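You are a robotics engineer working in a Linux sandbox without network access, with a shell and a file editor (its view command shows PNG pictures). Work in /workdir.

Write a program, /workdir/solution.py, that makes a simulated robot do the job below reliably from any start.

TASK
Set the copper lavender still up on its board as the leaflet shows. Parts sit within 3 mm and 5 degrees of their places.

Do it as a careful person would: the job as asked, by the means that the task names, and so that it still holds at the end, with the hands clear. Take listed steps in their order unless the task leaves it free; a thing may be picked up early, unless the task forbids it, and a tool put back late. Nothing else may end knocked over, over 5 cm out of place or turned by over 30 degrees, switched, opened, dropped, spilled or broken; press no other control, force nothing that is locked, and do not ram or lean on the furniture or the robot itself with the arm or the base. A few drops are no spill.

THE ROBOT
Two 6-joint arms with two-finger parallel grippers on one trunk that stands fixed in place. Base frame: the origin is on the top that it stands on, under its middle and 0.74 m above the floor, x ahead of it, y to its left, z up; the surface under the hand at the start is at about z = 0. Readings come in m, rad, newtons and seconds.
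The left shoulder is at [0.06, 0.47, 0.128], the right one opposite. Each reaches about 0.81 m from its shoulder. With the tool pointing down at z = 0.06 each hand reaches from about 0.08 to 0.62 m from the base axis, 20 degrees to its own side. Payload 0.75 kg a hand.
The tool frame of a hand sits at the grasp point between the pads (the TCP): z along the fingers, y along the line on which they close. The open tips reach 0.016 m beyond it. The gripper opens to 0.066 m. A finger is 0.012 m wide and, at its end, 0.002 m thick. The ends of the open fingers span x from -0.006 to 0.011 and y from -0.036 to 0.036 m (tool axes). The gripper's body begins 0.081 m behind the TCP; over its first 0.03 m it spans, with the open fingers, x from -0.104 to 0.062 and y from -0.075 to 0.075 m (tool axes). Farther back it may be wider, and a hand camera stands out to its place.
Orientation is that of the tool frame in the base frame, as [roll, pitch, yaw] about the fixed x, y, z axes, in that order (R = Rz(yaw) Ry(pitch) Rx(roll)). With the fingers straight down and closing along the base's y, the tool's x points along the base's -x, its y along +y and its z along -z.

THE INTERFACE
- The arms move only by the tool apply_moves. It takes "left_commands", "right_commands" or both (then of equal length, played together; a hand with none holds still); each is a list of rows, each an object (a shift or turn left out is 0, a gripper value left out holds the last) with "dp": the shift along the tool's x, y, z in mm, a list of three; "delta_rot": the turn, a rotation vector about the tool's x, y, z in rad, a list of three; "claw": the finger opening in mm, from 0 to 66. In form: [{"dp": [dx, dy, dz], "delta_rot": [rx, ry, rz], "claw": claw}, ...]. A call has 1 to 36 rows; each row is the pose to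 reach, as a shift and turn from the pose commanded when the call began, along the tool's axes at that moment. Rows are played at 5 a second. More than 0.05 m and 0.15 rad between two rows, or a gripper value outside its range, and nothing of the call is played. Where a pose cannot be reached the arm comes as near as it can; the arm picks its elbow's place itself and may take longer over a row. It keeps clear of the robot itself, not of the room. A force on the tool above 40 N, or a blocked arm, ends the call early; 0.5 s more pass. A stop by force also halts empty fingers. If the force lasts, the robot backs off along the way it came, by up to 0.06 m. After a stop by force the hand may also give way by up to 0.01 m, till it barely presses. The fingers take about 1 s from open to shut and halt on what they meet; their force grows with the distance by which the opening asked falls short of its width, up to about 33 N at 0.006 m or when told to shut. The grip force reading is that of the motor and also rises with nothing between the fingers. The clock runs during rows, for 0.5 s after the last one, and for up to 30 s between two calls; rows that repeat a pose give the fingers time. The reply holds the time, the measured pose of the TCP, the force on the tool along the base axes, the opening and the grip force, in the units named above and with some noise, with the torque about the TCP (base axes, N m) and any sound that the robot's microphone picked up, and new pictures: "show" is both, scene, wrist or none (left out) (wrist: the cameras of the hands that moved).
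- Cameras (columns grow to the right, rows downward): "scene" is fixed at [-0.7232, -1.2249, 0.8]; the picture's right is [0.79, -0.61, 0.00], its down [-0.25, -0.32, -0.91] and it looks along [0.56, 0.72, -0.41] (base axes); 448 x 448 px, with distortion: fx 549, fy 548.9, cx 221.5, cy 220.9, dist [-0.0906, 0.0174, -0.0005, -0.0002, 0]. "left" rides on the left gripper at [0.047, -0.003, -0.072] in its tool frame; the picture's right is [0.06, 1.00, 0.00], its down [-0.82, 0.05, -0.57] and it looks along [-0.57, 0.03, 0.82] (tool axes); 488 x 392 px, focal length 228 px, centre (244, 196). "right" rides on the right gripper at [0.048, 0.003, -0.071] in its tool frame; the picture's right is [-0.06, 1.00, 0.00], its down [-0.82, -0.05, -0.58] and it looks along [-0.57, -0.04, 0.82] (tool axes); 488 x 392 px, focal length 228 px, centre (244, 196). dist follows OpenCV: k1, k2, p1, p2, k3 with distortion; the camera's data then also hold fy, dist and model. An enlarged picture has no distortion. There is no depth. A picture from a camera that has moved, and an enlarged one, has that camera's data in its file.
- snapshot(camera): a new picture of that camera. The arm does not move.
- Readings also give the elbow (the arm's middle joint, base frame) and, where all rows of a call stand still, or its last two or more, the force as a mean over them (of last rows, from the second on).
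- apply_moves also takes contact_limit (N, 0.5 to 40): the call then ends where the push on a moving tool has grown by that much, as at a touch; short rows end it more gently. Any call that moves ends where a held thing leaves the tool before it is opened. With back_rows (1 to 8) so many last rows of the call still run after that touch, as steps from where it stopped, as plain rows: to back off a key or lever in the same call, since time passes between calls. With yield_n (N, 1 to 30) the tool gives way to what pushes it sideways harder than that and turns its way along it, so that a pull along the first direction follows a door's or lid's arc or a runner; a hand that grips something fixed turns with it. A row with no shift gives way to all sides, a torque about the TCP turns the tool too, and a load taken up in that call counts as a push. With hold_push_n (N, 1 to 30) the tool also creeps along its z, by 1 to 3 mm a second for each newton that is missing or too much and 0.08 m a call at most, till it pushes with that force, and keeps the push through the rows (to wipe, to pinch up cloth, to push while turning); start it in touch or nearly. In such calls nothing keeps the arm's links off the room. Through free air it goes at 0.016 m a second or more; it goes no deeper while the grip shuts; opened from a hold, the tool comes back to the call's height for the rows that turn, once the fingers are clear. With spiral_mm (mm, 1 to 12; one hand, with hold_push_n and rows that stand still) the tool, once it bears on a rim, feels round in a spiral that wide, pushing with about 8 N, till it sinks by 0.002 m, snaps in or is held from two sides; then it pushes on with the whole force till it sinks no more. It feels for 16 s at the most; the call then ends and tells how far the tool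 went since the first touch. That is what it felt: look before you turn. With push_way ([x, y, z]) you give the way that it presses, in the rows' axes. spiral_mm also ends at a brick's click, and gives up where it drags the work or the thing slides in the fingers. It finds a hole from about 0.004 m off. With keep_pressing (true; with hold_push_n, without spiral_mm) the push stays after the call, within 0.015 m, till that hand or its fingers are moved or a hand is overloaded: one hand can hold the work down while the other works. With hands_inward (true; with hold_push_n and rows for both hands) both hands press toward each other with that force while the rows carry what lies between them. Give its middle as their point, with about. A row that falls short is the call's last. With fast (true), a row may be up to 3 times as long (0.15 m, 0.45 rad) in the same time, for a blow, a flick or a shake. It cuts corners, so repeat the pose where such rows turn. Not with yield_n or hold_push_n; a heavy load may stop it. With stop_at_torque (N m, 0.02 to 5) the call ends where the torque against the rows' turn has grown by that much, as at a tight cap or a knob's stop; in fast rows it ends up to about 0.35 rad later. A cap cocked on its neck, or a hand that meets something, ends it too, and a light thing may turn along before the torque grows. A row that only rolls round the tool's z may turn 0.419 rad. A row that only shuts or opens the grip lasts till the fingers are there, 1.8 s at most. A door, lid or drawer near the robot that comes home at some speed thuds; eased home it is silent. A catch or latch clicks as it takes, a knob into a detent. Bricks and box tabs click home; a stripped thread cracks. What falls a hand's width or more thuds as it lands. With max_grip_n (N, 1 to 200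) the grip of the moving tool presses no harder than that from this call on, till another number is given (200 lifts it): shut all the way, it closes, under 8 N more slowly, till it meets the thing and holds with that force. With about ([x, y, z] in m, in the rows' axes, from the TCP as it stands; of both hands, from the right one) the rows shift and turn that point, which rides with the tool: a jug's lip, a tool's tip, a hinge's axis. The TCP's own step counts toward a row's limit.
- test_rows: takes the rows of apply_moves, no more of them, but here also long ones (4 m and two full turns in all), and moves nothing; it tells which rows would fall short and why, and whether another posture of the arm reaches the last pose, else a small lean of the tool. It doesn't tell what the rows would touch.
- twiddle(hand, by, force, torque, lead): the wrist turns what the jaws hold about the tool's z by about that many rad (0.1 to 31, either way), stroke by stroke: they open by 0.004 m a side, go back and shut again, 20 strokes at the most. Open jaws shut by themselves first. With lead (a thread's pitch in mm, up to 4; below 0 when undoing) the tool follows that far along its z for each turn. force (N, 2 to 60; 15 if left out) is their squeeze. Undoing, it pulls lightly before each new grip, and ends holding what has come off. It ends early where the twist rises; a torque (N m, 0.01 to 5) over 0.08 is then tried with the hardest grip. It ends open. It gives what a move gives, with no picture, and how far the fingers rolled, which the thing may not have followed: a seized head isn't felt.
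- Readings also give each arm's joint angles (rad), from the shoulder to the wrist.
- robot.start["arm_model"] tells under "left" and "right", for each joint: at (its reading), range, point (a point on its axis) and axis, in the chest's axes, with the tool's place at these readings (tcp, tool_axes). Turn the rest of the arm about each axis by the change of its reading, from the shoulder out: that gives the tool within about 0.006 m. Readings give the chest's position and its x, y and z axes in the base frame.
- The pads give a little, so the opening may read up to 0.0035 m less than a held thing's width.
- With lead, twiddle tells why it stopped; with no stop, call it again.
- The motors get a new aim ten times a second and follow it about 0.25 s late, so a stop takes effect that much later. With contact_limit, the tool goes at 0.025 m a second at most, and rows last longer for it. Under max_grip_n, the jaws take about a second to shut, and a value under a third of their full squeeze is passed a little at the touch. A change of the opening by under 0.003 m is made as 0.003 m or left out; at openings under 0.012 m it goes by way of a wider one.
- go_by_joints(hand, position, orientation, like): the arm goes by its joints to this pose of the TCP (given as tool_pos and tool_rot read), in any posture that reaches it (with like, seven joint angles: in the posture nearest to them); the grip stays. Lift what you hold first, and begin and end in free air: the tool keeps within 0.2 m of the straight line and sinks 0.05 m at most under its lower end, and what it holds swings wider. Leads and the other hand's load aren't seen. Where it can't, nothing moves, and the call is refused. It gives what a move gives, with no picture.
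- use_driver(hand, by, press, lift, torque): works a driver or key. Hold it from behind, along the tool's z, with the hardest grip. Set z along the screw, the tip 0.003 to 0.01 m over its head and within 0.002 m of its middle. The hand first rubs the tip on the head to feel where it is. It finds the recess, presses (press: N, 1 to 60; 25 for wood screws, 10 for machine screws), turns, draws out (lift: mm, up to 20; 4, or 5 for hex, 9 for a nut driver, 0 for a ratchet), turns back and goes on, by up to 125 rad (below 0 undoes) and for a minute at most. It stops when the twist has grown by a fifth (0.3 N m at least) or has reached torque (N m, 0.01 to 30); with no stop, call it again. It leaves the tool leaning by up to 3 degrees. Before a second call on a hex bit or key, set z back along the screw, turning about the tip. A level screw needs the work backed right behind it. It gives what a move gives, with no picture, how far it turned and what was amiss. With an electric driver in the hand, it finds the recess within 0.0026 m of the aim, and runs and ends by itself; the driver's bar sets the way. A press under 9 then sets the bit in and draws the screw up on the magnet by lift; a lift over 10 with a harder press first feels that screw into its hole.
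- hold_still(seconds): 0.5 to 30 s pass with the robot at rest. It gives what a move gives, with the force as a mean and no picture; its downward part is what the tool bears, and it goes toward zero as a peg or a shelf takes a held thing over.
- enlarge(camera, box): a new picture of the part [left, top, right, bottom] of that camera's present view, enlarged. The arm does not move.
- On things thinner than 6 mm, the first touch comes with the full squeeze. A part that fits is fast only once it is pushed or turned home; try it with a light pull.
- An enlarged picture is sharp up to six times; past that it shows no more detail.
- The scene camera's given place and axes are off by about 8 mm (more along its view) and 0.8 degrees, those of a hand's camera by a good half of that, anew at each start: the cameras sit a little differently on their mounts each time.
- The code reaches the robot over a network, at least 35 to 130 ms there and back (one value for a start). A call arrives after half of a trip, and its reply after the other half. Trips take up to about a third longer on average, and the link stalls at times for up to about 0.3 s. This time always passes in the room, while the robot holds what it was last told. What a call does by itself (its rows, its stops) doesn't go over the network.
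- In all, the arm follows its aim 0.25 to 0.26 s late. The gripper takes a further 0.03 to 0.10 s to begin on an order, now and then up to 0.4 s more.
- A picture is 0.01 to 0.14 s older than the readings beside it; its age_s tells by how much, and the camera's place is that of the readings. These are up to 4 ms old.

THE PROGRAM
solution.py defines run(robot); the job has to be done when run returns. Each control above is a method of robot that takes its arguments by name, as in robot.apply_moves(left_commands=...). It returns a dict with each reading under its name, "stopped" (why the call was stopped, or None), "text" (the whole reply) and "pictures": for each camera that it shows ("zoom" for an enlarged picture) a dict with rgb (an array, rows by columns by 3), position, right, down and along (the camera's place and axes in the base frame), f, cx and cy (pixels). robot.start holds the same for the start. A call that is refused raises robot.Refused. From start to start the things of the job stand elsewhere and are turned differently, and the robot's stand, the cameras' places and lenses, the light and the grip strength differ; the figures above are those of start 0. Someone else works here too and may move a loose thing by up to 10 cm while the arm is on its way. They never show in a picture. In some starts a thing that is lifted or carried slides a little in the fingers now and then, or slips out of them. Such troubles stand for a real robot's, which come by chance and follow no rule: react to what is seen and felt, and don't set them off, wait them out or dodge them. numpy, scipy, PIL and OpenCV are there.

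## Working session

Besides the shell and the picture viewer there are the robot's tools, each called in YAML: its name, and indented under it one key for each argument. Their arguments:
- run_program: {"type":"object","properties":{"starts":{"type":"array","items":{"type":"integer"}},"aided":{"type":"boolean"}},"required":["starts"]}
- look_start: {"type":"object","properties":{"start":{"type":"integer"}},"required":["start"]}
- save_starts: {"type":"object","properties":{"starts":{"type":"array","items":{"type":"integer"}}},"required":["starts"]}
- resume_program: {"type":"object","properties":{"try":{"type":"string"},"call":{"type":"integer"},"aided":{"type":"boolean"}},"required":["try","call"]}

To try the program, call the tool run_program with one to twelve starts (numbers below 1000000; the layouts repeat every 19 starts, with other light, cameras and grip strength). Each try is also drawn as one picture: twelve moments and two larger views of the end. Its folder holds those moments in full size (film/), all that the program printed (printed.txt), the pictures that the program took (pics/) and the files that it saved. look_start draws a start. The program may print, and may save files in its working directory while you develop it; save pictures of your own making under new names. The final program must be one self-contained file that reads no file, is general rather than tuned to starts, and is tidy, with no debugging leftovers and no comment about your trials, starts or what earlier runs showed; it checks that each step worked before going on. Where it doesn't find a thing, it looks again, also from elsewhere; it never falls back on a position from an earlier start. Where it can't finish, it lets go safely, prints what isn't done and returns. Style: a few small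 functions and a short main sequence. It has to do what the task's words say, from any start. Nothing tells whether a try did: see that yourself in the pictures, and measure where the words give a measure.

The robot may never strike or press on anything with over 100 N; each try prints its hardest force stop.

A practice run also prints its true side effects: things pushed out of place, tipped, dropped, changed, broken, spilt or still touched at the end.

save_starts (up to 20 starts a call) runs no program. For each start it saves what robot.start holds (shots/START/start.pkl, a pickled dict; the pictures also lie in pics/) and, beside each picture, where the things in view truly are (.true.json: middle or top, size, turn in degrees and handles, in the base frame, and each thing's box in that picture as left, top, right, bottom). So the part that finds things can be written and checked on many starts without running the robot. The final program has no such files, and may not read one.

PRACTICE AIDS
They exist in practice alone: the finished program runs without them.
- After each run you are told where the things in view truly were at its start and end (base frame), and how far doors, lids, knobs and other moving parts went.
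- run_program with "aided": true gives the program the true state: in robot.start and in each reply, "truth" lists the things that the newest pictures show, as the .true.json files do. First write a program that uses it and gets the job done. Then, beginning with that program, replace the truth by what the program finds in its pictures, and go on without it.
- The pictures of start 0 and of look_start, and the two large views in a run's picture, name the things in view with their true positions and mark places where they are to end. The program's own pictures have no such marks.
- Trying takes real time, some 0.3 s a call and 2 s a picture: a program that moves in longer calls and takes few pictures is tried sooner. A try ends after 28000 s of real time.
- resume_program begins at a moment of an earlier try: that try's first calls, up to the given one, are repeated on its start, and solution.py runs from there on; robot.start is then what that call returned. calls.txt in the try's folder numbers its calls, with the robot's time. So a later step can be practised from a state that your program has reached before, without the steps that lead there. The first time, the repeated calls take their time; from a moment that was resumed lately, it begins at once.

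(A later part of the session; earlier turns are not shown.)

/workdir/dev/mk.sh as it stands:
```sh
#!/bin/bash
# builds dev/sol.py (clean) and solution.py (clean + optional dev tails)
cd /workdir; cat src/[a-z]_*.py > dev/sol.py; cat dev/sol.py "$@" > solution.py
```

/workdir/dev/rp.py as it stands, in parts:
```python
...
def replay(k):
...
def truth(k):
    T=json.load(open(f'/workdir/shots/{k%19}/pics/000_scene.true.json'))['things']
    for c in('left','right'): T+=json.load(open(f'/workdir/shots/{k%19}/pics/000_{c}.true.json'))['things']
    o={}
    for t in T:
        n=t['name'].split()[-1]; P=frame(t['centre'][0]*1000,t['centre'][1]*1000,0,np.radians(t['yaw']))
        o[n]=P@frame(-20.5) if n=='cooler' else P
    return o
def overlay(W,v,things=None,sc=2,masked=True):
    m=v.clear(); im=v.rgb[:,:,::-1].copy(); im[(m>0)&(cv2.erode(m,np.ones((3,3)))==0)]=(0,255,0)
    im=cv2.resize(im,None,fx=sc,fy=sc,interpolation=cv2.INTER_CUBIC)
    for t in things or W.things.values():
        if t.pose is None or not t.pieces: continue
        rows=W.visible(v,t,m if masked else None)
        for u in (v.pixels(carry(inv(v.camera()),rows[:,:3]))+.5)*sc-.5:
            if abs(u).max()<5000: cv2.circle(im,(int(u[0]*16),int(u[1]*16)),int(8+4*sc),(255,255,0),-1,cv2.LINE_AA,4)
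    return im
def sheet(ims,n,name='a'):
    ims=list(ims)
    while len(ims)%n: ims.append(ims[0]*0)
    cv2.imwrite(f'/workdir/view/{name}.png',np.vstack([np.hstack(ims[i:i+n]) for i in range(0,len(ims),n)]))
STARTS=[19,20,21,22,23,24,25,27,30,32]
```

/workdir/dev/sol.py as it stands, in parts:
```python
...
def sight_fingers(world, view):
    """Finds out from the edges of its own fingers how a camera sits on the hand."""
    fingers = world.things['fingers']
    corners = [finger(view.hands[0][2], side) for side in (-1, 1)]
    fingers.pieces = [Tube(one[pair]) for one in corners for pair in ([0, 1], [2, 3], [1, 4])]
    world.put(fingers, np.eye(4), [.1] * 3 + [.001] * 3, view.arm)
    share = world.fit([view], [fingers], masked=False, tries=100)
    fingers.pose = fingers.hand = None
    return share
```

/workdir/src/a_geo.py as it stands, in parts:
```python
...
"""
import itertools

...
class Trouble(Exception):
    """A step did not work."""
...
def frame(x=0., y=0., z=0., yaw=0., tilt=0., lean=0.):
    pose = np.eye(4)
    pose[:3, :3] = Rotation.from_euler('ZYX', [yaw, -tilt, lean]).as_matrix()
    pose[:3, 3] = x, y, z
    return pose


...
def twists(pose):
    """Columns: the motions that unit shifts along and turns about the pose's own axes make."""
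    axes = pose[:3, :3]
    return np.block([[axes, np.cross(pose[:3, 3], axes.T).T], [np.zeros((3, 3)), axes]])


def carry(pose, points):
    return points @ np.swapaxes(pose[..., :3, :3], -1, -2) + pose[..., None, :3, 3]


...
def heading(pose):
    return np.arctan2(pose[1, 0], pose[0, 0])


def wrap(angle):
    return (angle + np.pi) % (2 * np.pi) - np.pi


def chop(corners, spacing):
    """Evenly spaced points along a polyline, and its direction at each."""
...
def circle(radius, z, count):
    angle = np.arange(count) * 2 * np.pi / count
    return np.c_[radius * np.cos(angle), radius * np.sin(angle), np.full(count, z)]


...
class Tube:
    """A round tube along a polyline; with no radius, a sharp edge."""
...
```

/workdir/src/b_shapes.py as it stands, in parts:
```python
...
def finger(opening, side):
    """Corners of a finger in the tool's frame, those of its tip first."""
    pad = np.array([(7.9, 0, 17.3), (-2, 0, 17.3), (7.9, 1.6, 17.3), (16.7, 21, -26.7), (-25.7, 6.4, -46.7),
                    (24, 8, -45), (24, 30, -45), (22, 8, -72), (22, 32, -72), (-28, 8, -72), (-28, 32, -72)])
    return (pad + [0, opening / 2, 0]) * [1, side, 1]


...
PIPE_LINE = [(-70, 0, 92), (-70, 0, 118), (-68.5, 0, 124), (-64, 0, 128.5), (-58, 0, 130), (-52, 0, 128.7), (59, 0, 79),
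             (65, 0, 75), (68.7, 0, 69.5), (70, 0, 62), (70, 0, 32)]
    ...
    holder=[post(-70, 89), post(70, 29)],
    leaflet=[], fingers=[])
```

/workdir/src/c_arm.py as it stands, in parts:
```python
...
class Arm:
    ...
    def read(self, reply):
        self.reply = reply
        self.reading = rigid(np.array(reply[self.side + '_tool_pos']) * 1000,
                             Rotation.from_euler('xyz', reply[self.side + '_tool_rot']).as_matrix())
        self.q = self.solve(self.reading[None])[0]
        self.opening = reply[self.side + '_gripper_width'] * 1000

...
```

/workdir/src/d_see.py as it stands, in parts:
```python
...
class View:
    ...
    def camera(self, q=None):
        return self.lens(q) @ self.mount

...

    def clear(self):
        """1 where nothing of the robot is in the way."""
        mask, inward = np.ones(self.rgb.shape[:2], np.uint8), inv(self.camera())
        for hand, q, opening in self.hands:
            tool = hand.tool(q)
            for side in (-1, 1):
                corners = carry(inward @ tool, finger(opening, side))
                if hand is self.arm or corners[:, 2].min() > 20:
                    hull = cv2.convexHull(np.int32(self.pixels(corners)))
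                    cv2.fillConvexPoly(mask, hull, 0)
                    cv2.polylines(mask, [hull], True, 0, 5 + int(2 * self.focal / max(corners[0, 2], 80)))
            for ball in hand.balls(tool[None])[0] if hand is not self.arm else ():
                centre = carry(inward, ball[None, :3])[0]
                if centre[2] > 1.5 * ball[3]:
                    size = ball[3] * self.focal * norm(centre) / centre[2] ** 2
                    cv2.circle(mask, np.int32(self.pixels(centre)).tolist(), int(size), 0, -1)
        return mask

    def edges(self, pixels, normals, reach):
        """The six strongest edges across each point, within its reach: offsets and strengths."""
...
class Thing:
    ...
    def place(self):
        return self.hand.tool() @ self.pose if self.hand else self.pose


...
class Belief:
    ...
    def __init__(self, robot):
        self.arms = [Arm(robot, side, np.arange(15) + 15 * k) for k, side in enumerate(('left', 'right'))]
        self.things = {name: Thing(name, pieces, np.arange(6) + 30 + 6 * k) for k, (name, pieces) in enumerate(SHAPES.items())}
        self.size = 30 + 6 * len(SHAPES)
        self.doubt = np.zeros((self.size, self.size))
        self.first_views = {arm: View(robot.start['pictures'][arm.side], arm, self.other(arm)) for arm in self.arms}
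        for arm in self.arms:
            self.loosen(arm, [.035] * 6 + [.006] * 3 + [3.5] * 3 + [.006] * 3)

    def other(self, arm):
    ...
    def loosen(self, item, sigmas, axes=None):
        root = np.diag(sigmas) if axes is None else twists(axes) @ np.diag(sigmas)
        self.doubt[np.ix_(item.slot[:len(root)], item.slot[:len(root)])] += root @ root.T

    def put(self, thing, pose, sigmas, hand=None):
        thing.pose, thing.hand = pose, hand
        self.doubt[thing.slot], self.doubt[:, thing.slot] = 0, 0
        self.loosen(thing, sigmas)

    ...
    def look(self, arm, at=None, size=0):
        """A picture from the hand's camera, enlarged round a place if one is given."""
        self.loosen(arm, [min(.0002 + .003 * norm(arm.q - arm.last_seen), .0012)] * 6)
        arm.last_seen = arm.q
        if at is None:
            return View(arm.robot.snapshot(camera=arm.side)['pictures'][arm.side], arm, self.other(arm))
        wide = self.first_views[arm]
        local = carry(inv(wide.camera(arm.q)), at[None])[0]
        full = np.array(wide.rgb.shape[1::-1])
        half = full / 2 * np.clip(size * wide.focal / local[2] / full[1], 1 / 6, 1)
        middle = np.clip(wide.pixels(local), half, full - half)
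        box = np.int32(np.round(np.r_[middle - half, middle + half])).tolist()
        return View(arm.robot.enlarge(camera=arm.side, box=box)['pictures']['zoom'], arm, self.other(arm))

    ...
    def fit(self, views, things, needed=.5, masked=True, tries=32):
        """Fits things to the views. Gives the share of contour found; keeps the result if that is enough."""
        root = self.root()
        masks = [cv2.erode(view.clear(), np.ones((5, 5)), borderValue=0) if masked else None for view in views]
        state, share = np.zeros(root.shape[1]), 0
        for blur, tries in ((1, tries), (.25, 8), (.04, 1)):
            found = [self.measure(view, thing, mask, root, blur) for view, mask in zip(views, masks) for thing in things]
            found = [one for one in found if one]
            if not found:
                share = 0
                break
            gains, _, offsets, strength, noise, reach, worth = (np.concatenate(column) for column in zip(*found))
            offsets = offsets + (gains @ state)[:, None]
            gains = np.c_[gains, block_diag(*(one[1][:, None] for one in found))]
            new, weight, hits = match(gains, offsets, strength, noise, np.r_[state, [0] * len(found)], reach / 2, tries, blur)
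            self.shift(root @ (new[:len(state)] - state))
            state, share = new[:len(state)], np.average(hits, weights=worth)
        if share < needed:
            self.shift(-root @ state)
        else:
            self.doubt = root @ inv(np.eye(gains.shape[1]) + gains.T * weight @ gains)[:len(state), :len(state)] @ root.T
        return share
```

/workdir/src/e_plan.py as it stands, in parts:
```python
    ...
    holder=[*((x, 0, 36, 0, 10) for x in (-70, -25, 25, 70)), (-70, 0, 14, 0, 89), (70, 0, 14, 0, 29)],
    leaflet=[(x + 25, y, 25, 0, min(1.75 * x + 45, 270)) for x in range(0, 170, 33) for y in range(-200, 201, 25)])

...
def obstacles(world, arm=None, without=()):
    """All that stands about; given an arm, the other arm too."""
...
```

View /workdir/view/a.png

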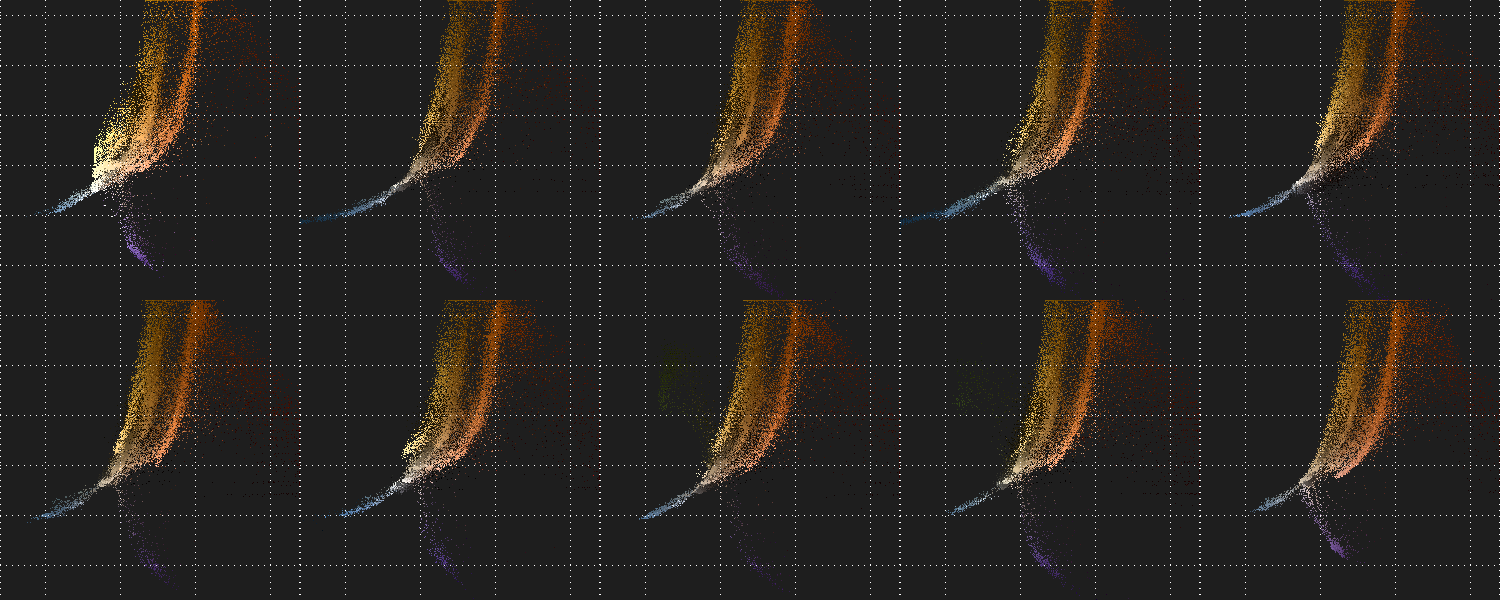

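```bash
cd /workdir; cat > src/f_find.py <<'EOF'


# ------------------------------------------------------------------------------------- finding

CELL = 5
GRID = np.stack(np.meshgrid(np.arange(-100, 801, CELL), np.arange(-650, 651, CELL), indexing='ij'), -1)
LEVELS = np.array([4, 14, 24, 34, 44, 58, 72, 86, 100, 114, 128])
COLOURS = dict(board='yellow', leaflet='white', pipe='copper', cooler='copper', boiler='copper', column='copper',
               head='copper', ring='black', burner='yellow', sieve='purple', flask='blue')


def on_grid(view, image, z):
    """What the picture shows of each grid cell at a height."""
    pixels = view.pixels(carry(inv(view.camera()), np.dstack([GRID, np.full(GRID.shape[:2], z)])))
    return cv2.remap(image, np.float32(pixels), None, cv2.INTER_LINEAR)


def colour_maps(view):
    """Which pixels have which colour, judged against the colour of the table."""
    tones, clear = np.log(np.float32(cv2.GaussianBlur(view.rgb, (0, 0), .7)) + 8), view.clear()
    table = (on_grid(view, clear, 0) > 0) & (abs(GRID - [350, 0]) < [300, 550]).all(2)
    red, green, blue = np.moveaxis(tones - np.median(on_grid(view, tones, 0)[table], 0), 2, 0)
    warm, deep = red - green, green - blue
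    black = np.maximum(red, blue) < -.85
    copper = (warm > .4 - .27 * np.exp(-1.8 * np.maximum(deep, 0))) & (deep > -.2) & ((red > -.85) | (warm > .45))
    maps = dict(copper=copper, black=black & (deep < .3) & ~copper, yellow=(deep > .22) & ~copper & ~black,
                purple=(deep < -.42) & (warm > -.12), blue=(warm < -.24) & (deep < -.22),
                white=(deep < -.11) & (abs(warm + .12) < .12) & (blue > .1))
    return {name: np.float32(mask * clear) for name, mask in {**maps, 'seen': 1}.items()}


def colour_space(views):
    """For each colour, the share of the views that show it in each cell of the space over the table."""
    sums = {}
    for view in views:
        maps = colour_maps(view)
        image = np.dstack(list(maps.values()))
        nearness = (400 / np.maximum(norm(GRID - view.camera()[:2, 3], axis=2), 400)) ** 4
        cells = np.array([np.dstack([on_grid(view, image[..., k:k + 4].copy(), z) for k in (0, 4)]) for z in LEVELS])
        for k, name in enumerate(maps):
            sums[name] = sums.get(name, 0) + cells[..., k] * np.float32(nearness)
    return {name: cells / (sums['seen'] + .1) for name, cells in sums.items()}


def template(name):
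    """Points where a thing's colour should show and, in a second list, points just beyond it."""
    box = np.array(list(itertools.product(np.arange(-235, 236, 4.), np.arange(-235, 236, 4.), LEVELS)))
    x, y, z = box.T
    if name == 'board':
        beyond = np.where(z == 14, np.maximum(abs(x) - 160, abs(y) - 60), np.inf)
    elif name == 'leaflet':
        beyond = np.where(abs(x - z / 1.75) < 3, abs(y) - 210, np.where((z == 4) & (x < 0), np.maximum(-x, abs(y) - 210), np.inf))
    elif name == 'pipe':
        beyond = np.full(len(box), np.inf)
        beyond[abs(y) < 24] = norm(box[abs(y) < 24, None] - chop(np.array(PIPE_LINE), 3)[0], axis=2).min(1) - 5
    else:
        radii, heights = np.array(OUTLINES[name]).T
        beyond = np.hypot(x, y) - np.interp(z, heights, radii, left=-20, right=-20)
    return box[beyond < 0], box[(beyond > 4) & (beyond < 18)]


OUTLINES = dict(cooler=[(34, 0), (34, 64)], boiler=[(36, 0), (46, 22), (42, 36), (28, 49), (28, 64)],
                column=[(28, 0), (28, 50)], head=[(23, 0), (32, 18), (28, 31), (9, 45)], ring=[(40, 0), (40, 48)],
                burner=[(22, 0), (22, 15), (8, 25)], sieve=[(23, 10), (22, 20)], flask=[(21, 0), (21, 20), (10, 31), (10, 39)])


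def candidates(space, name, yaws):
    """Scores of a thing standing in each grid cell, and the best yaw there."""
    inside, outside = template(name)
    points = np.vstack([inside, outside])
    weights = np.r_[np.full(len(inside), 1 / len(inside)), np.full(len(outside), -1 / len(outside))]
    half = int(norm(points[:, :2], axis=1).max() / CELL) + 1
    scores = []
    for yaw in yaws:
        cells = np.int32(np.round(carry(frame(yaw=yaw), points)[:, :2] / CELL)) + half
        kernels = np.zeros((len(LEVELS), 2 * half + 1, 2 * half + 1), np.float32)
        np.add.at(kernels, (np.searchsorted(LEVELS, points[:, 2]), *cells.T), weights)
        scores.append(sum(cv2.filter2D(level, -1, kernel, borderType=cv2.BORDER_CONSTANT)
                          for level, kernel in zip(space[COLOURS[name]], kernels) if kernel.any()))
    return np.max(scores, 0), np.array(yaws)[np.argmax(scores, 0)]


def best_pose(scores, yaws):
    cell = np.unravel_index(scores.argmax(), scores.shape)
    return scores[cell], frame(*GRID[cell], 0, yaws[cell])


def sight_fingers(world, view):
    """Finds out from the edges of its own fingers how a camera sits on the hand."""
    fingers = world.things['fingers']
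    corners = [finger(view.arm.opening, side) for side in (-1, 1)]
    fingers.pieces = [Tube(one[pair]) for one in corners for pair in ([0, 1], [2, 3], [1, 4])]
    world.put(fingers, np.eye(4), [.1] * 3 + [.001] * 3, view.arm)
    share = world.fit([view], [fingers], .85, masked=False, tries=100)
    fingers.pose = fingers.hand = None
    return share >= .85
EOF
sed -i 's/\[.035\] \* 6 + \[.006\] \* 3 + \[3.5\] \* 3/[.035] * 6 + [.006] * 3 + [4.5] * 3/' src/d_see.py
dev/mk.sh; cat > dev/t3.py <<'EOF'
from rp import *
ims=[]
pal=dict(copper=(0,80,255),black=(90,0,0),yellow=(0,255,255),purple=(255,0,200),blue=(255,200,0),white=(255,255,255))
for k,idx in((19,(10,12,16,17)),(22,(0,2,6,7))):
    W,g=replay(k); V=list(g); sight_fingers(W,V[0]); sight_fingers(W,V[10])
    ims+=[V[i].rgb[:,:,::-1] for i in idx]
    for i in idx:
        M=colour_maps(V[i]); im=np.zeros_like(V[i].rgb); im[M['seen']>0]=90
        for n,c in pal.items(): im[M[n]>0]=c
        ims.append(im)
sheet([cv2.resize(i,None,fx=.75,fy=.75,interpolation=cv2.INTER_AREA) for i in ims],4)
EOF
time python3 dev/t3.py
```

```text
real	0m0.731s
user	0m1.087s
sys	0m0.068s
```

View /workdir/view/a.png

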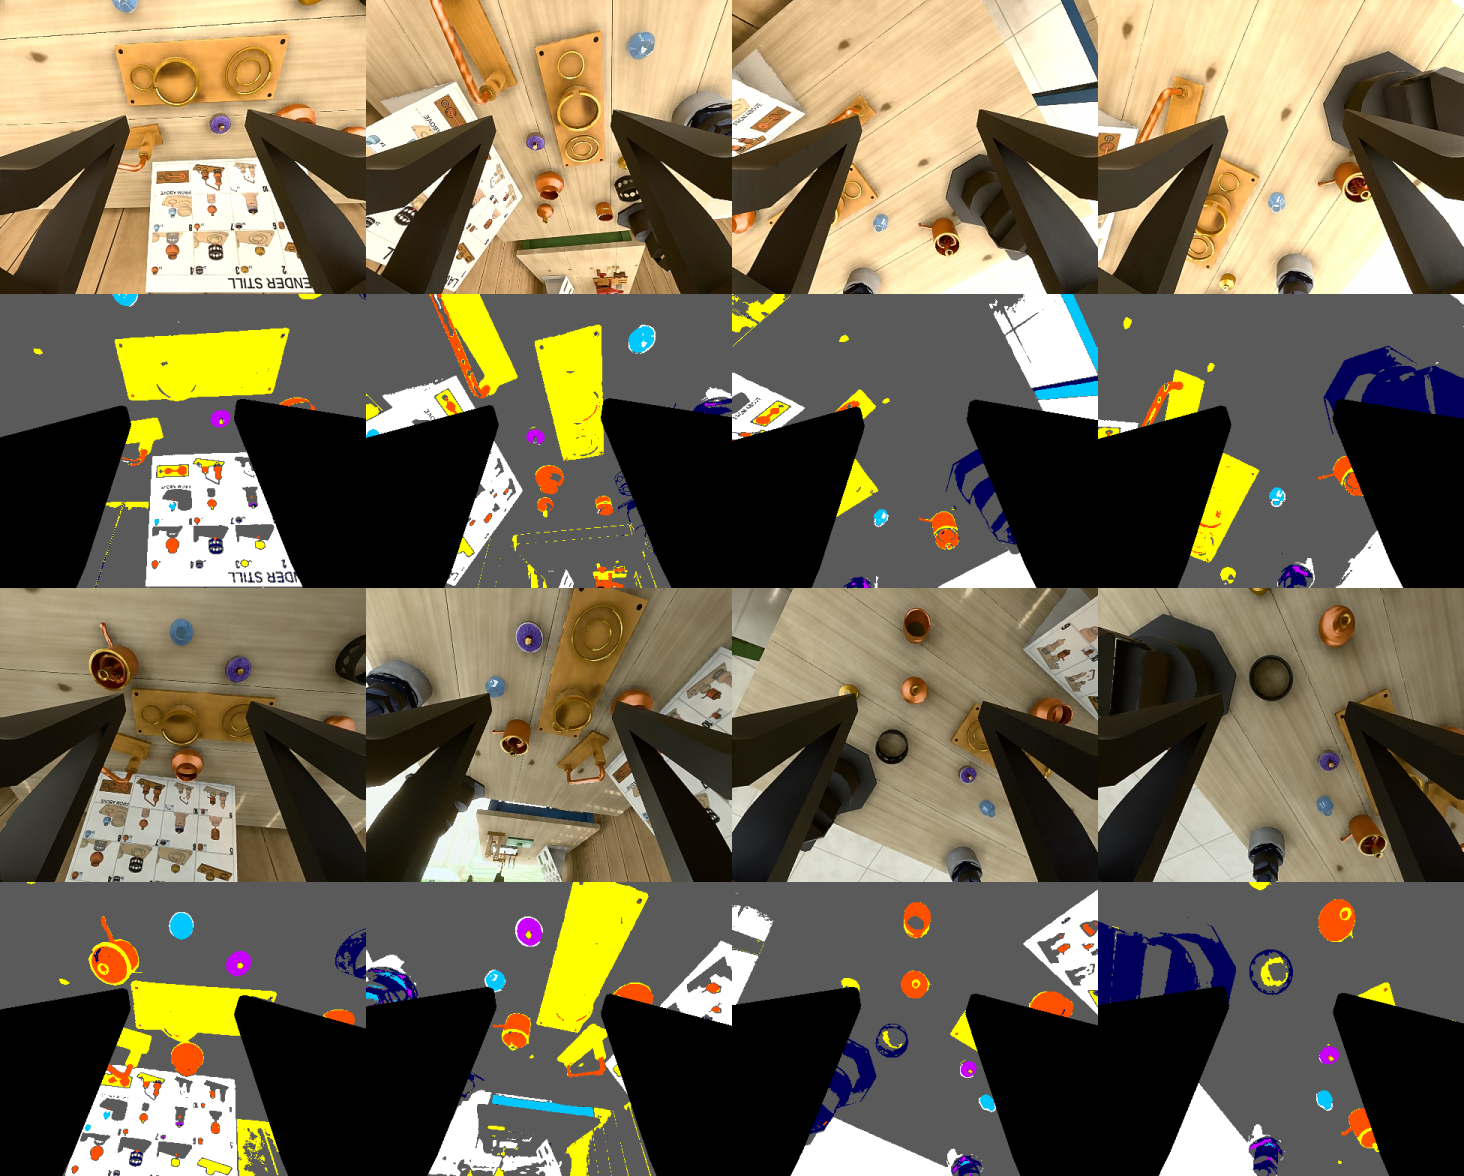

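```bash
cd /workdir; python3 - <<'EOF'
s=open('src/d_see.py').read()
s=s.replace("""        self.loosen(arm, [min(.0002 + .003 * norm(arm.q - arm.last_seen), .0012)] * 6)
        arm.last_seen = arm.q
""","")
s=s.replace("""        root = self.root()
        masks""","""        for arm, q in [(view.arm, view.q) for view in views] + [(thing.hand, thing.hand.q) for thing in things if thing.hand]:
            self.loosen(arm, [min(.003 * norm(q - arm.last_seen), .0012)] * 6)
            arm.last_seen = q
        root = self.root()
        masks""")
s=s.replace("""        for arm in self.arms:
            self.loosen(arm, [.035] * 6 + [.006] * 3 + [4.5] * 3 + [.006] * 3)
""","""        self.views = []
        self.forget()

    def forget(self):
        self.doubt[:] = 0
        for thing in self.things.values():
            thing.pose = None
        for arm in self.arms:
            arm.errors = np.zeros(15)
            self.loosen(arm, [.035] * 6 + [.006] * 3 + [4.5] * 3 + [.006] * 3)
""")
open('src/d_see.py','w').write(s)
s=open('src/f_find.py').read()
s=s.replace("black=black & (deep < .3) & ~copper","black=black & ~copper").replace("black = np.maximum(red, blue) < -.85","black = (np.maximum(red, blue) < -.85) & (deep < .7)")
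s=s.replace("""    return box[beyond < 0], box""","""    return box[(beyond < 0) & (beyond > (-7 if name in ('ring', 'column') else -99))], box""")
s=s.replace("corners = [finger(view.arm.opening, side)","corners = [finger(view.hands[0][2], side)")
s=s.replace("""    world.put(fingers, np.eye(4), [.1] * 3 + [.001] * 3, view.arm)
""","""    now, view.arm.q = view.arm.q, view.q
    world.put(fingers, np.eye(4), [.1] * 3 + [.001] * 3, view.arm)
""").replace("""    fingers.pose = fingers.hand = None
""","""    fingers.pose, fingers.hand, view.arm.q = None, None, now
""")
s+='''

def calibrate(world, views):
    """Finds the board and, from it and the fingers, the errors of both arms and cameras."""
    board = world.things['board']
    for first in views:
        world.forget()
        if not all(any(sight_fingers(world, view) for view in views if view.arm is arm) for arm in world.arms):
            raise Trouble('a camera does not show its fingers')
        guess = best_pose(*candidates(colour_space([first]), 'board', np.radians(np.arange(0, 180, 3))))[1]
        shares = []
        for yaw in (0, np.pi):
            world.put(board, guess @ frame(yaw=yaw), [6, 6, 0, 0, 0, .04])
            shares.append(world.fit([first], [board], needed=2))
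        world.put(board, guess @ frame(yaw=np.pi * np.argmax(shares)), [100, 100, 0, 0, 0, .3])
        shares += [world.fit([view], [board], .6, tries=200) for view in [first] + views]
        print(np.round(shares,2))
        return
'''
open('src/f_find.py','w').write(s)
EOF
dev/mk.sh; cat > dev/t4.py <<'EOF'
from rp import *
for k in STARTS:
    W,g=replay(k); V=list(g); V=V[:1]+V[2:11]+V[12:]; t=time.process_time()
    calibrate(W,[V[i] for i in(0,1,2,3,4,9,10,11,12,13)]); b=W.things['board'].pose
    print(k,b[:2,3],round(np.degrees(heading(b)),1),[(a.errors[:9]*1000).round().astype(int).tolist() for a in W.arms],round(time.process_time()-t))
    if k==22: sheet([overlay(W,V[i],sc=1.1) for i in(0,1,2,9,10,13)],3)
EOF
time OMP_NUM_THREADS=1 python3 dev/t4.py
```

```text
[0.46 0.93 0.96 0.96 0.98 0.98 0.99 0.97 0.99 0.98 0.98 0.97 0.99]
19 [275.53 -53.78] -90.9 [[-23, 0, -15, 35, -51, 50, -1, 2, 2], [-13, 6, -17, -13, 35, -7, 0, 1, 1]] 2
[0.42 0.92 0.92 0.92 0.93 0.89 0.9  0.96 0.95 0.97 0.96 0.96 0.97]
20 [378.59 102.11] -89.7 [[12, -2, -5, -4, -9, 54, -2, 0, 0], [22, 3, -13, -43, -45, 19, -1, 1, 1]] 1
[0.39 0.84 0.85 0.85 0.94 0.9  0.94 0.94 0.95 0.97 0.93 0.95 0.97]
21 [265.27  -0.3 ] -89.9 [[10, 2, -18, -9, 60, -15, 1, 2, 2], [17, 1, -9, -40, 23, -45, -2, 3, 3]] 2
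[0.49 0.95 0.95 0.95 0.96 0.93 0.96 0.98 0.98 0.98 0.93 0.97 0.97]
22 [375.57  96.52] -90.4 [[19, -10, 0, -57, -24, 13, 3, 1, 0], [2, -4, 1, -24, -8, -18, 2, 0, 0]] 1
[0.42 0.93 0.93 0.93 0.96 0.92 0.95 0.97 0.61 0.77 0.48 0.85 0.76]
23 [314.99  99.23] -89.7 [[-1, -11, 2, -4, 20, 20, 0, 3, 2], [9, 9, -2, 41, -65, -46, 9, 2, 2]] 1
[0.5  0.91 0.91 0.91 0.9  0.91 0.92 0.97 0.91 0.95 0.92 0.92 0.98]
24 [372.23 -50.5 ] -89.5 [[-6, 0, -6, 24, 2, 34, -1, 1, 1], [29, -3, -3, -69, -23, -54, 0, 1, 1]] 1
[0.47 0.97 0.97 0.96 0.97 0.99 1.   0.98 0.95 0.97 0.95 0.95 0.99]
25 [269.37 -51.79] -89.5 [[24, -10, -4, -60, 18, 12, 1, 1, 0], [5, -8, -3, -18, 4, -35, 1, 1, 1]] 2
[0.4  0.96 0.97 0.97 0.96 0.98 0.97 0.98 0.91 0.97 0.91 0.95 0.97]
27 [326.73 -50.49] -90.7 [[-14, 2, -14, 31, -24, 30, 0, 0, 0], [-32, -10, -3, 56, -3, -25, -1, 2, 2]] 2
[0.42 0.91 0.91 0.91 0.91 0.91 0.93 0.98 0.96 0.99 0.97 0.96 0.98]
30 [365.88 -98.47] -89.9 [[-30, 0, -1, 75, 12, -27, 3, 0, 0], [-5, -6, -3, 17, 24, 22, -1, 2, 2]] 1
[0.4  0.85 0.85 0.85 0.87 0.88 0.85 0.95 0.91 0.93 0.92 0.92 0.95]
32 [369.44  49.87] -90.0 [[-10, -8, 2, 23, -6, -41, 1, 1, 1], [2, -3, -7, -8, 16, -49, 0, 1, 1]] 2
real	0m15.910s
user	0m15.841s
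sys	0m0.203s
```

```bash
cd /workdir; python3 - <<'EOF'
s=open('src/d_see.py').read()
s=s.replace("[.035] * 6 + [.006] * 3 + [4.5] * 3 + [.006] * 3","[.02, .01, .01, .045, .035, .04] + [.003] * 3 + [4.5] * 3 + [.006] * 3")
open('src/d_see.py','w').write(s)
s=open('src/f_find.py').read()
a=s.index("        shares += [world.fit(")
s=s[:a]+'''        left = [first] + [view for view in views if view is not first]
        for _ in range(2):
            left = [view for view in left if world.fit([view], [board], .75, tries=200) < .75]
        if all(sum(view.arm is arm for view in left) <= 1 for arm in world.arms):
            return
    raise Trouble('the board was not found')


def free_cells(world, without):
    """The grid cells in which no other thing stands."""
    posts = obstacles(world, without=without)[1:]
    return (norm(GRID[:, :, None] - posts[:, :2], axis=3) > posts[:, 2] + 12)[..., posts[:, 3] < 30].all(2)


def showing(views, place):
    """The three nearest views that show a place."""
    def shows(view):
        column, row = np.int32(view.pixels(carry(inv(view.camera()), place[None]))[0])
        clear = view.clear()
        return 5 < row < len(clear) - 5 and 5 < column < clear.shape[1] - 5 and clear[row, column]
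    return [view for view in sorted(views, key=lambda view: norm(view.camera()[:3, 3] - place)) if shows(view)][:3]


def locate(world, views, space, name):
    """Finds a part by its colour and size, then makes sure by its edges."""
    thing = world.things[name]
    scores, yaws = candidates(space, name, np.radians(np.arange(0, 360, 5)) if name == 'pipe' else [0])
    if name == 'cooler':
        yaws = candidates(space, 'spout', np.radians(np.arange(0, 360, 4)))[1]
    scores *= free_cells(world, (name, 'holder') if name == 'pipe' else (name,))
    for _ in range(4):
        score, pose = best_pose(scores, yaws)
        if score < .15:
            break
        world.put(thing, pose, [5, 5, .2, .002, .002, .06])
        share=world.fit(showing(views, pose[:3, 3] + [0, 0, 20]), [thing], .7)
        world.log.append((name,round(float(score),2),round(float(share),2)))
        if share >= .7:
            if name == 'pipe':
                world.put(world.things['holder'], thing.pose, [0] * 6)
            return True
        scores *= norm(GRID - pose[:2, 3], axis=2) > 20
    thing.pose = None
    return False
'''
s=s.replace("head='copper', ring","head='copper', spout='copper', ring").replace("z / 1.75","z / 1.97")
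s=s.replace("""    elif name == 'pipe':
        beyond = np.full(len(box), np.inf)
""","""    elif name == 'spout':
        beyond = np.where((x > 40) & (x < 74) & (z < 20), abs(y) - 3.5, np.inf)
    elif name == 'pipe':
        beyond = np.full(len(box), np.inf)
""").replace("np.arange(-235, 236, 4.)","np.arange(-234, 236, 4.)")
open('src/f_find.py','w').write(s)
s=open('src/e_plan.py').read()
s=s.replace("min(1.75 * x + 45, 270)) for x in range(0, 170, 33)","min(2 * x + 50, 270)) for x in range(0, 150, 24)")
open('src/e_plan.py','w').write(s)
EOF
dev/mk.sh; cat > dev/t4.py <<'EOF'
from rp import *
for k in STARTS:
    W,g=replay(k); V=list(g); V=V[:1]+V[2:11]+V[12:]; t=time.process_time(); W.log=[]
    calibrate(W,[V[i] for i in(0,1,2,3,4,9,10,11,12,13)]); b=W.things['board'].pose; T=truth(k)
    sp=colour_space(V); sc,P=best_pose(*candidates(sp,'leaflet',np.radians(np.arange(-40,41,2)))); W.put(W.things['leaflet'],P,[0]*6)
    print(k,'leaf',round(sc,2),((P@frame(96))[:2,3]-T['leaflet'][:2,3]).round() if 'leaflet' in T else P[:2,3],round(np.degrees(heading(P))),end=' ')
    for n in ['pipe','boiler','cooler','column','head','ring','burner','sieve','flask']:
        ok=locate(W,V,sp,n); p=W.things[n].pose
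        if not ok: print(n,'MISSING',end=' '); continue
        print((p[:2,3]-T[n][:2,3]).round().astype(int),*([round(np.degrees(wrap(heading(p)-heading(T[n]))))] if n in('pipe','cooler') else []),end=' ')
    print(round(time.process_time()-t),'\n   ',' '.join(f'{n[:4]} {a} {b}' for n,a,b in W.log))
    pickle.dump((W,V),open(f'dev/w{k}.pkl','wb'))
EOF
time OMP_NUM_THREADS=1 python3 dev/t4.py
```

```text
19 leaf 0.67 [  2. -13.] -2 [ 1 -5] -1 [ 8 -4] [1 0] -1 [10  1] [10 -4] [8 1] [9 0] [ 6 -5] [4 1] 10 
    pipe 0.49 0.96 boil 0.65 0.97 cool 0.69 0.38 cool 0.49 0.5 cool 0.43 0.45 cool 0.43 0.97 colu 0.72 0.96 head 0.65 0.95 ring 0.49 0.96 burn 0.58 0.96 siev 0.79 0.97 flas 0.59 0.97
20 leaf 0.73 [-703. -115.] 0 [10  0] 1 [ 8 -2] [9 0] 0 [6 0] [9 6] [7 2] [5 1] [8 1] [10 -2] 10 
    pipe 0.67 0.92 boil 0.72 0.94 cool 0.58 0.41 cool 0.52 0.43 cool 0.45 0.95 colu 0.7 0.92 head 0.66 0.94 ring 0.54 0.99 burn 0.64 0.92 siev 0.8 0.95 flas 0.69 0.91
21 leaf 0.68 [-4.  2.] 4 [-4  1] 0 [-5  0] [-6 -1] 18 [-7 -2] [-8  1] [-7 -1] [-4 -3] [-6  1] [-3  1] 10 
    pipe 0.71 0.87 boil 0.64 0.93 cool 0.74 0.52 cool 0.52 0.41 cool 0.45 0.9 colu 0.79 0.58 colu 0.64 0.87 head 0.64 0.95 ring 0.53 0.98 burn 0.7 0.95 siev 0.82 0.92 flas 0.68 0.95
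22 leaf 0.75 [-691.  198.] 0 [ 4 -4] 0 [ 7 -4] [ 4 -5] -1 [ 5 -3] [ 2 -2] [ 1 -3] [ 3 -2] [ 7 -4] [ 3 -3] 10 
    pipe 0.66 0.9 boil 0.58 0.97 cool 0.74 0.46 cool 0.51 0.47 cool 0.47 0.96 colu 0.8 0.68 colu 0.64 0.91 head 0.64 0.97 ring 0.66 1.0 burn 0.65 0.97 siev 0.8 0.96 flas 0.69 0.94
23 leaf 0.65 [ 9. 12.] 0 [10  9] 1 [3 2] [ 1 10] 0 [-4  6] [-2  7] [-5  4] [-1  2] [-1  4] [4 1] 11 
    pipe 0.71 0.81 boil 0.65 0.96 cool 0.71 0.44 cool 0.51 0.44 cool 0.43 0.95 colu 0.74 0.61 colu 0.71 0.87 head 0.63 0.94 ring 0.58 1.0 burn 0.72 0.96 siev 0.78 0.91 flas 0.66 0.95
24 leaf 0.7 [-100.  -60.] 0 [7 3] 1 [6 2] [ 2 -4] 1 [-1  2] [-1  4] [3 0] [0 1] [-1  1] [ 1 -5] 10 
    pipe 0.67 0.89 boil 0.61 0.94 cool 0.65 0.41 cool 0.5 0.46 cool 0.5 0.95 colu 0.64 0.68 colu 0.59 0.89 head 0.67 0.96 ring 0.44 0.95 burn 0.71 0.92 siev 0.79 0.93 flas 0.71 0.87
25 leaf 0.68 [-7. -2.] -2 [ 0 -1] 1 [-1 -6] [ 0 -1] 0 [ 0 -1] [-2 -2] [-4 -1] [-4 -3] [-4  0] [0 0] 9 
    pipe 0.57 0.95 boil 0.58 0.97 cool 0.63 0.5 cool 0.55 0.49 cool 0.48 0.92 colu 0.65 0.53 colu 0.56 0.97 head 0.63 0.98 ring 0.54 0.99 burn 0.68 0.99 siev 0.85 0.95 flas 0.63 0.96
27 leaf 0.67 [ 8. -4.] 2 [ 5 -1] 0 [11  0] [6 3] -1 [8 1] [ 6 -2] [10  1] [11 -3] [11 -4] [8 0] 9 
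    pipe 0.7 0.89 boil 0.7 0.96 cool 0.59 0.34 cool 0.53 0.4 cool 0.43 0.95 colu 0.6 0.57 colu 0.57 0.91 head 0.66 0.97 ring 0.54 0.98 burn 0.7 0.97 siev 0.81 0.96 flas 0.63 0.97
30 leaf 0.74 [-100. -215.] 0 [-2  2] 0 [-4  3] [-4  0] 1 [0 2] [-4  2] [-3  2] [-3  1] [-2  1] [-1  1] 10 
    pipe 0.69 0.97 boil 0.65 0.95 cool 0.63 0.35 cool 0.55 0.37 cool 0.5 0.97 colu 0.65 0.54 colu 0.56 0.93 head 0.64 0.94 ring 0.51 0.99 burn 0.69 0.88 siev 0.82 0.96 flas 0.7 0.92
32 leaf 0.73 [-687.  -41.] 0 [ 0 -1] 1 [ 4 -2] [-1  0] -1 [0 1] [0 1] [1 2] [2 2] [2 0] [ 0 -3] 10 
    pipe 0.69 0.9 boil 0.59 0.91 cool 0.65 0.51 cool 0.55 0.4 cool 0.52 0.93 colu 0.71 0.64 colu 0.66 0.86 head 0.6 0.97 ring 0.5 0.97 burn 0.47 0.98 siev 0.79 0.92 flas 0.67 0.85
real	1m39.605s
user	1m34.206s
sys	0m5.575s
```

```bash
cd /workdir; python3 - <<'EOF'
s=open('src/d_see.py').read()
s=s.replace("""    def clear(self):""","""    @functools.cached_property
    def clear(self):""").replace("view.clear()","view.clear")
s=s.replace("""    def put(self, thing, pose, sigmas, hand=None):
        thing.pose, thing.hand = pose, hand
        self.doubt[thing.slot], self.doubt[:, thing.slot] = 0, 0
""","""    def put(self, thing, pose, sigmas, hand=None, base=None):
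        \"\"\"Gives a thing a new pose; on a base, it shares the doubt about the base's pose.\"\"\"
        thing.pose, thing.hand = pose, hand
        link = np.eye(self.size)
        link[thing.slot] = 0
        if base:
            link[np.ix_(thing.slot, base.slot)] = twists(inv(pose) @ base.pose)
        self.doubt = link @ self.doubt @ link.T
""")
open('src/d_see.py','w').write(s)
s=open('src/a_geo.py').read().replace("import itertools","import functools\nimport itertools"); open('src/a_geo.py','w').write(s)
s=open('src/f_find.py').read().replace("view.clear()","view.clear")
s=s.replace("""        beyond = np.where(abs(x - z / 1.97) < 3, abs(y) - 210, np.where((z == 4) & (x < 0), np.maximum(-x, abs(y) - 210), np.inf))
""","""        beyond = np.where((z == 4) & (x < 30), np.maximum(-x, abs(y) - 210), np.inf)
""")
s=s.replace("def template(name):","@functools.cache\ndef template(name):")
s=s.replace("return {name: cells / (sums['seen'] + .1) for","return {name: (cells / (sums['seen'] + .1)) ** 2 for")
a=s.index("def locate(")
s=s[:a]+'''def locate(world, views, space, name):
    """Finds a thing by its colour and size, then makes sure by its edges."""
    thing, turns = world.things[name], dict(pipe=range(0, 360, 5), leaflet=range(-60, 61, 3)).get(name, [0])
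    scores, yaws = candidates(space, name, np.radians(turns))
    if name == 'cooler':
        yaws = candidates(space, 'spout', np.radians(range(0, 360, 4)))[1]
    thing.pose = None
    scores *= free_cells(world, ('holder',) * (name == 'pipe'))
    sigmas, needed = ([12, 12, .2, .002, .01, .05], .6) if name == 'leaflet' else ([4, 4, .2, .002, .002, .06], .76)
    trials = []
    while len(trials) < 5 and scores.max() > .1 and not (trials and max(trials)[0] > .88):
        score,pose = best_pose(scores, yaws)
        near = showing(views, pose[:3, 3] + [0, 0, 20])
        world.put(thing, pose, sigmas, base=world.things['board'])
        trials.append((world.fit(near, [thing], needed=2), len(trials), pose, near))
        world.log.append((name,round(float(score),2),round(float(trials[-1][0]),2)))
        scores *= norm(GRID - pose[:2, 3], axis=2) > 35
    if trials:
        world.put(thing, max(trials)[2], sigmas, base=world.things['board'])
        if world.fit(max(trials)[3], [thing], needed) >= needed:
            return True
    thing.pose = None
    return False
'''
s=s.replace("""    posts = obstacles(world, without=without)[1:]
    return (norm(GRID[:, :, None] - posts[:, :2], axis=3) > posts[:, 2] + 12)[..., posts[:, 3] < 30].all(2)""","""    free = np.ones(GRID.shape[:2], np.uint8)
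    for x, y, radius, low, _ in obstacles(world, without=without):
        if 0 <= low + 1 < 30 and radius < 200:
            cv2.circle(free, np.int32(((x, y) - GRID[0, 0]) / CELL + .5)[::-1].tolist(), int((radius + 14) / CELL), 0, -1)
    return free""")
open('src/f_find.py','w').write(s)
s=open('src/b_shapes.py').read()
s=s.replace("leaflet=[],","leaflet=[Tube([(90, -210, 177), (0, -210, 1), (0, 210, 1), (90, 210, 177)])],")
open('src/b_shapes.py','w').write(s)
s=open('dev/rp.py').read().replace("v.clear()","v.clear"); open('dev/rp.py','w').write(s)
s=open('dev/t4.py').read()
s=s.replace("sc,P=best_pose(*candidates(sp,'leaflet',np.radians(np.arange(-40,41,2)))); W.put(W.things['leaflet'],P,[0]*6)","sc=locate(W,V,sp,'leaflet'); P=W.things['leaflet'].pose if sc else np.eye(4)")
s=s.replace("""            ""","            ").replace("ok=locate(W,V,sp,n); p=W.things[n].pose","ok=locate(W,V,sp,n); p=W.things[n].pose\n        if n=='pipe': W.put(W.things['holder'],p,[0]*6)")
open('dev/t4.py','w').write(s)
EOF
dev/mk.sh; time OMP_NUM_THREADS=1 python3 dev/t4.py
```

```text
19 leaf 1 [ 6. -6.] 0 [ 0 -5] -1 [ 8 -4] [1 0] -1 [9 2] [10 -4] [8 1] [9 1] [ 6 -5] [5 1] 7 
    leaf 0.61 1.0 pipe 0.41 0.96 boil 0.73 0.97 cool 0.63 0.37 cool 0.42 0.98 colu 0.68 0.55 colu 0.66 0.96 head 0.66 0.97 ring 0.45 0.96 burn 0.54 0.96 siev 0.68 0.98 flas 0.53 0.97
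20 leaf 1 [12.  3.] 0 [10  0] 1 [ 8 -2] [9 1] 0 [6 0] [9 5] [8 3] [5 1] [8 1] [ 9 -2] 6 
    leaf 0.75 0.8 leaf 0.72 0.48 leaf 0.69 0.81 leaf 0.69 1.0 pipe 0.7 0.92 boil 0.8 0.94 cool 0.54 0.41 cool 0.45 0.95 colu 0.66 0.92 head 0.66 0.95 ring 0.55 0.99 burn 0.57 0.92 siev 0.7 0.95 flas 0.67 0.91
21 leaf 1 [-8.  2.] 3 [-4  2] 0 [-6  2] [-7  1] 0 [-7 -2] [-8  2] [-6  0] [-4 -4] [-6  1] [-3  1] 7 
    leaf 0.61 1.0 pipe 0.77 0.88 pipe 0.25 0.23 pipe 0.22 0.42 pipe 0.21 0.23 pipe 0.2 0.42 boil 0.73 0.92 cool 0.66 0.51 cool 0.43 0.91 colu 0.77 0.57 colu 0.62 0.88 colu 0.14 0.34 colu 0.11 0.48 head 0.63 0.95 ring 0.54 0.98 burn 0.73 0.96 siev 0.72 0.93 flas 0.65 0.94
22 leaf 1 [-656.  188.] 0 [ 4 -4] 0 [ 8 -3] [ 4 -5] 0 [ 5 -3] [ 2 -3] [ 1 -3] [ 3 -2] [ 6 -5] [ 4 -2] 6 
    leaf 0.75 0.86 leaf 0.69 0.76 leaf 0.67 0.65 leaf 0.64 0.84 leaf 0.63 0.78 pipe 0.7 0.89 boil 0.71 0.97 cool 0.65 0.41 cool 0.49 0.96 colu 0.77 0.67 colu 0.58 0.91 head 0.62 0.97 ring 0.64 1.0 burn 0.59 0.97 siev 0.68 0.96 flas 0.71 0.93
23 leaf 1 [5. 8.] -1 [10  8] 1 [3 2] [ 0 11] 0 [-4  5] [-1  6] [-5  4] [-2  3] [-2  5] [3 1] 7 
    leaf 0.57 0.97 pipe 0.78 0.85 pipe 0.25 0.46 pipe 0.24 0.55 pipe 0.23 0.51 pipe 0.22 0.7 boil 0.76 0.96 cool 0.65 0.43 cool 0.49 0.95 colu 0.74 0.6 colu 0.69 0.88 colu 0.13 0.33 colu 0.11 0.39 colu 0.11 0.33 head 0.64 0.93 ring 0.51 1.0 burn 0.74 0.95 siev 0.67 0.91 flas 0.7 0.95
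24 leaf 1 [614.34 -98.78] 3 [7 4] 1 [7 2] [ 2 -5] 1 [0 2] [-1  5] [3 0] [0 1] [-1  1] [ 1 -5] 7 
    leaf 0.73 0.49 leaf 0.71 0.77 leaf 0.68 0.67 leaf 0.67 0.72 leaf 0.66 0.99 pipe 0.7 0.88 pipe 0.23 0.55 pipe 0.21 0.25 pipe 0.2 0.68 pipe 0.2 0.41 boil 0.74 0.94 cool 0.62 0.39 cool 0.51 0.95 colu 0.64 0.65 colu 0.6 0.89 head 0.69 0.96 ring 0.43 0.95 burn 0.72 0.91 siev 0.69 0.93 flas 0.72 0.87
25 leaf 1 [-0.  1.] 0 [-1 -1] 1 [-1 -7] [-1 -1] 0 [ 0 -1] [-2 -2] [-4 -1] [-5 -3] [-4  0] [ 1 -1] 7 
    leaf 0.62 1.0 pipe 0.55 0.95 boil 0.68 0.97 cool 0.55 0.49 cool 0.52 0.48 cool 0.5 0.92 colu 0.63 0.51 colu 0.59 0.97 head 0.66 0.98 ring 0.53 0.98 burn 0.64 0.99 siev 0.77 0.96 flas 0.6 0.96
27 leaf 1 [ 7. -4.] 1 [3 0] 0 [10 -1] [5 2] -1 [7 1] [ 5 -1] [10  1] [10 -3] [10 -4] [8 0] 7 
    leaf 0.67 1.0 pipe 0.71 0.91 boil 0.78 0.97 cool 0.57 0.36 cool 0.46 0.4 cool 0.44 0.95 colu 0.62 0.5 colu 0.58 0.92 head 0.74 0.97 ring 0.54 0.98 burn 0.68 0.97 siev 0.72 0.96 flas 0.68 0.97
30 leaf 1 [605.24 -55.14] 1 [-2  2] 1 [-4  3] [-4 -1] 0 [1 2] [-4  2] [-3  2] [-1  2] [-1  0] [-1  1] 7 
    leaf 0.76 0.83 leaf 0.69 0.79 leaf 0.69 1.0 pipe 0.71 0.97 boil 0.78 0.95 cool 0.59 0.37 cool 0.51 0.97 colu 0.67 0.51 colu 0.53 0.93 head 0.69 0.94 ring 0.49 1.0 burn 0.71 0.88 burn 0.33 0.36 burn 0.33 0.62 burn 0.31 0.55 burn 0.28 0.57 siev 0.72 0.97 flas 0.68 0.93
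32 leaf 1 [-651. -252.] 0 [ 0 -1] 1 [ 5 -2] [-1  0] -1 [1 0] [0 2] [0 2] [ 2 11] [4 6] [ 0 -2] 7 
    leaf 0.8 0.86 leaf 0.72 0.77 leaf 0.71 0.82 leaf 0.69 0.48 leaf 0.67 0.72 pipe 0.71 0.91 boil 0.72 0.91 cool 0.55 0.52 cool 0.51 0.93 colu 0.68 0.64 colu 0.67 0.86 colu 0.11 0.39 colu 0.11 0.35 colu 0.1 0.49 head 0.58 0.97 ring 0.4 0.97 burn 0.44 0.74 burn 0.3 0.55 burn 0.23 0.57 burn 0.2 0.54 burn 0.17 0.54 siev 0.65 0.91 flas 0.65 0.86 flas 0.44 0.57 flas 0.43 0.67 flas 0.24 0.7 flas 0.22 0.67
real	1m8.964s
user	1m8.471s
sys	0m0.552s
```

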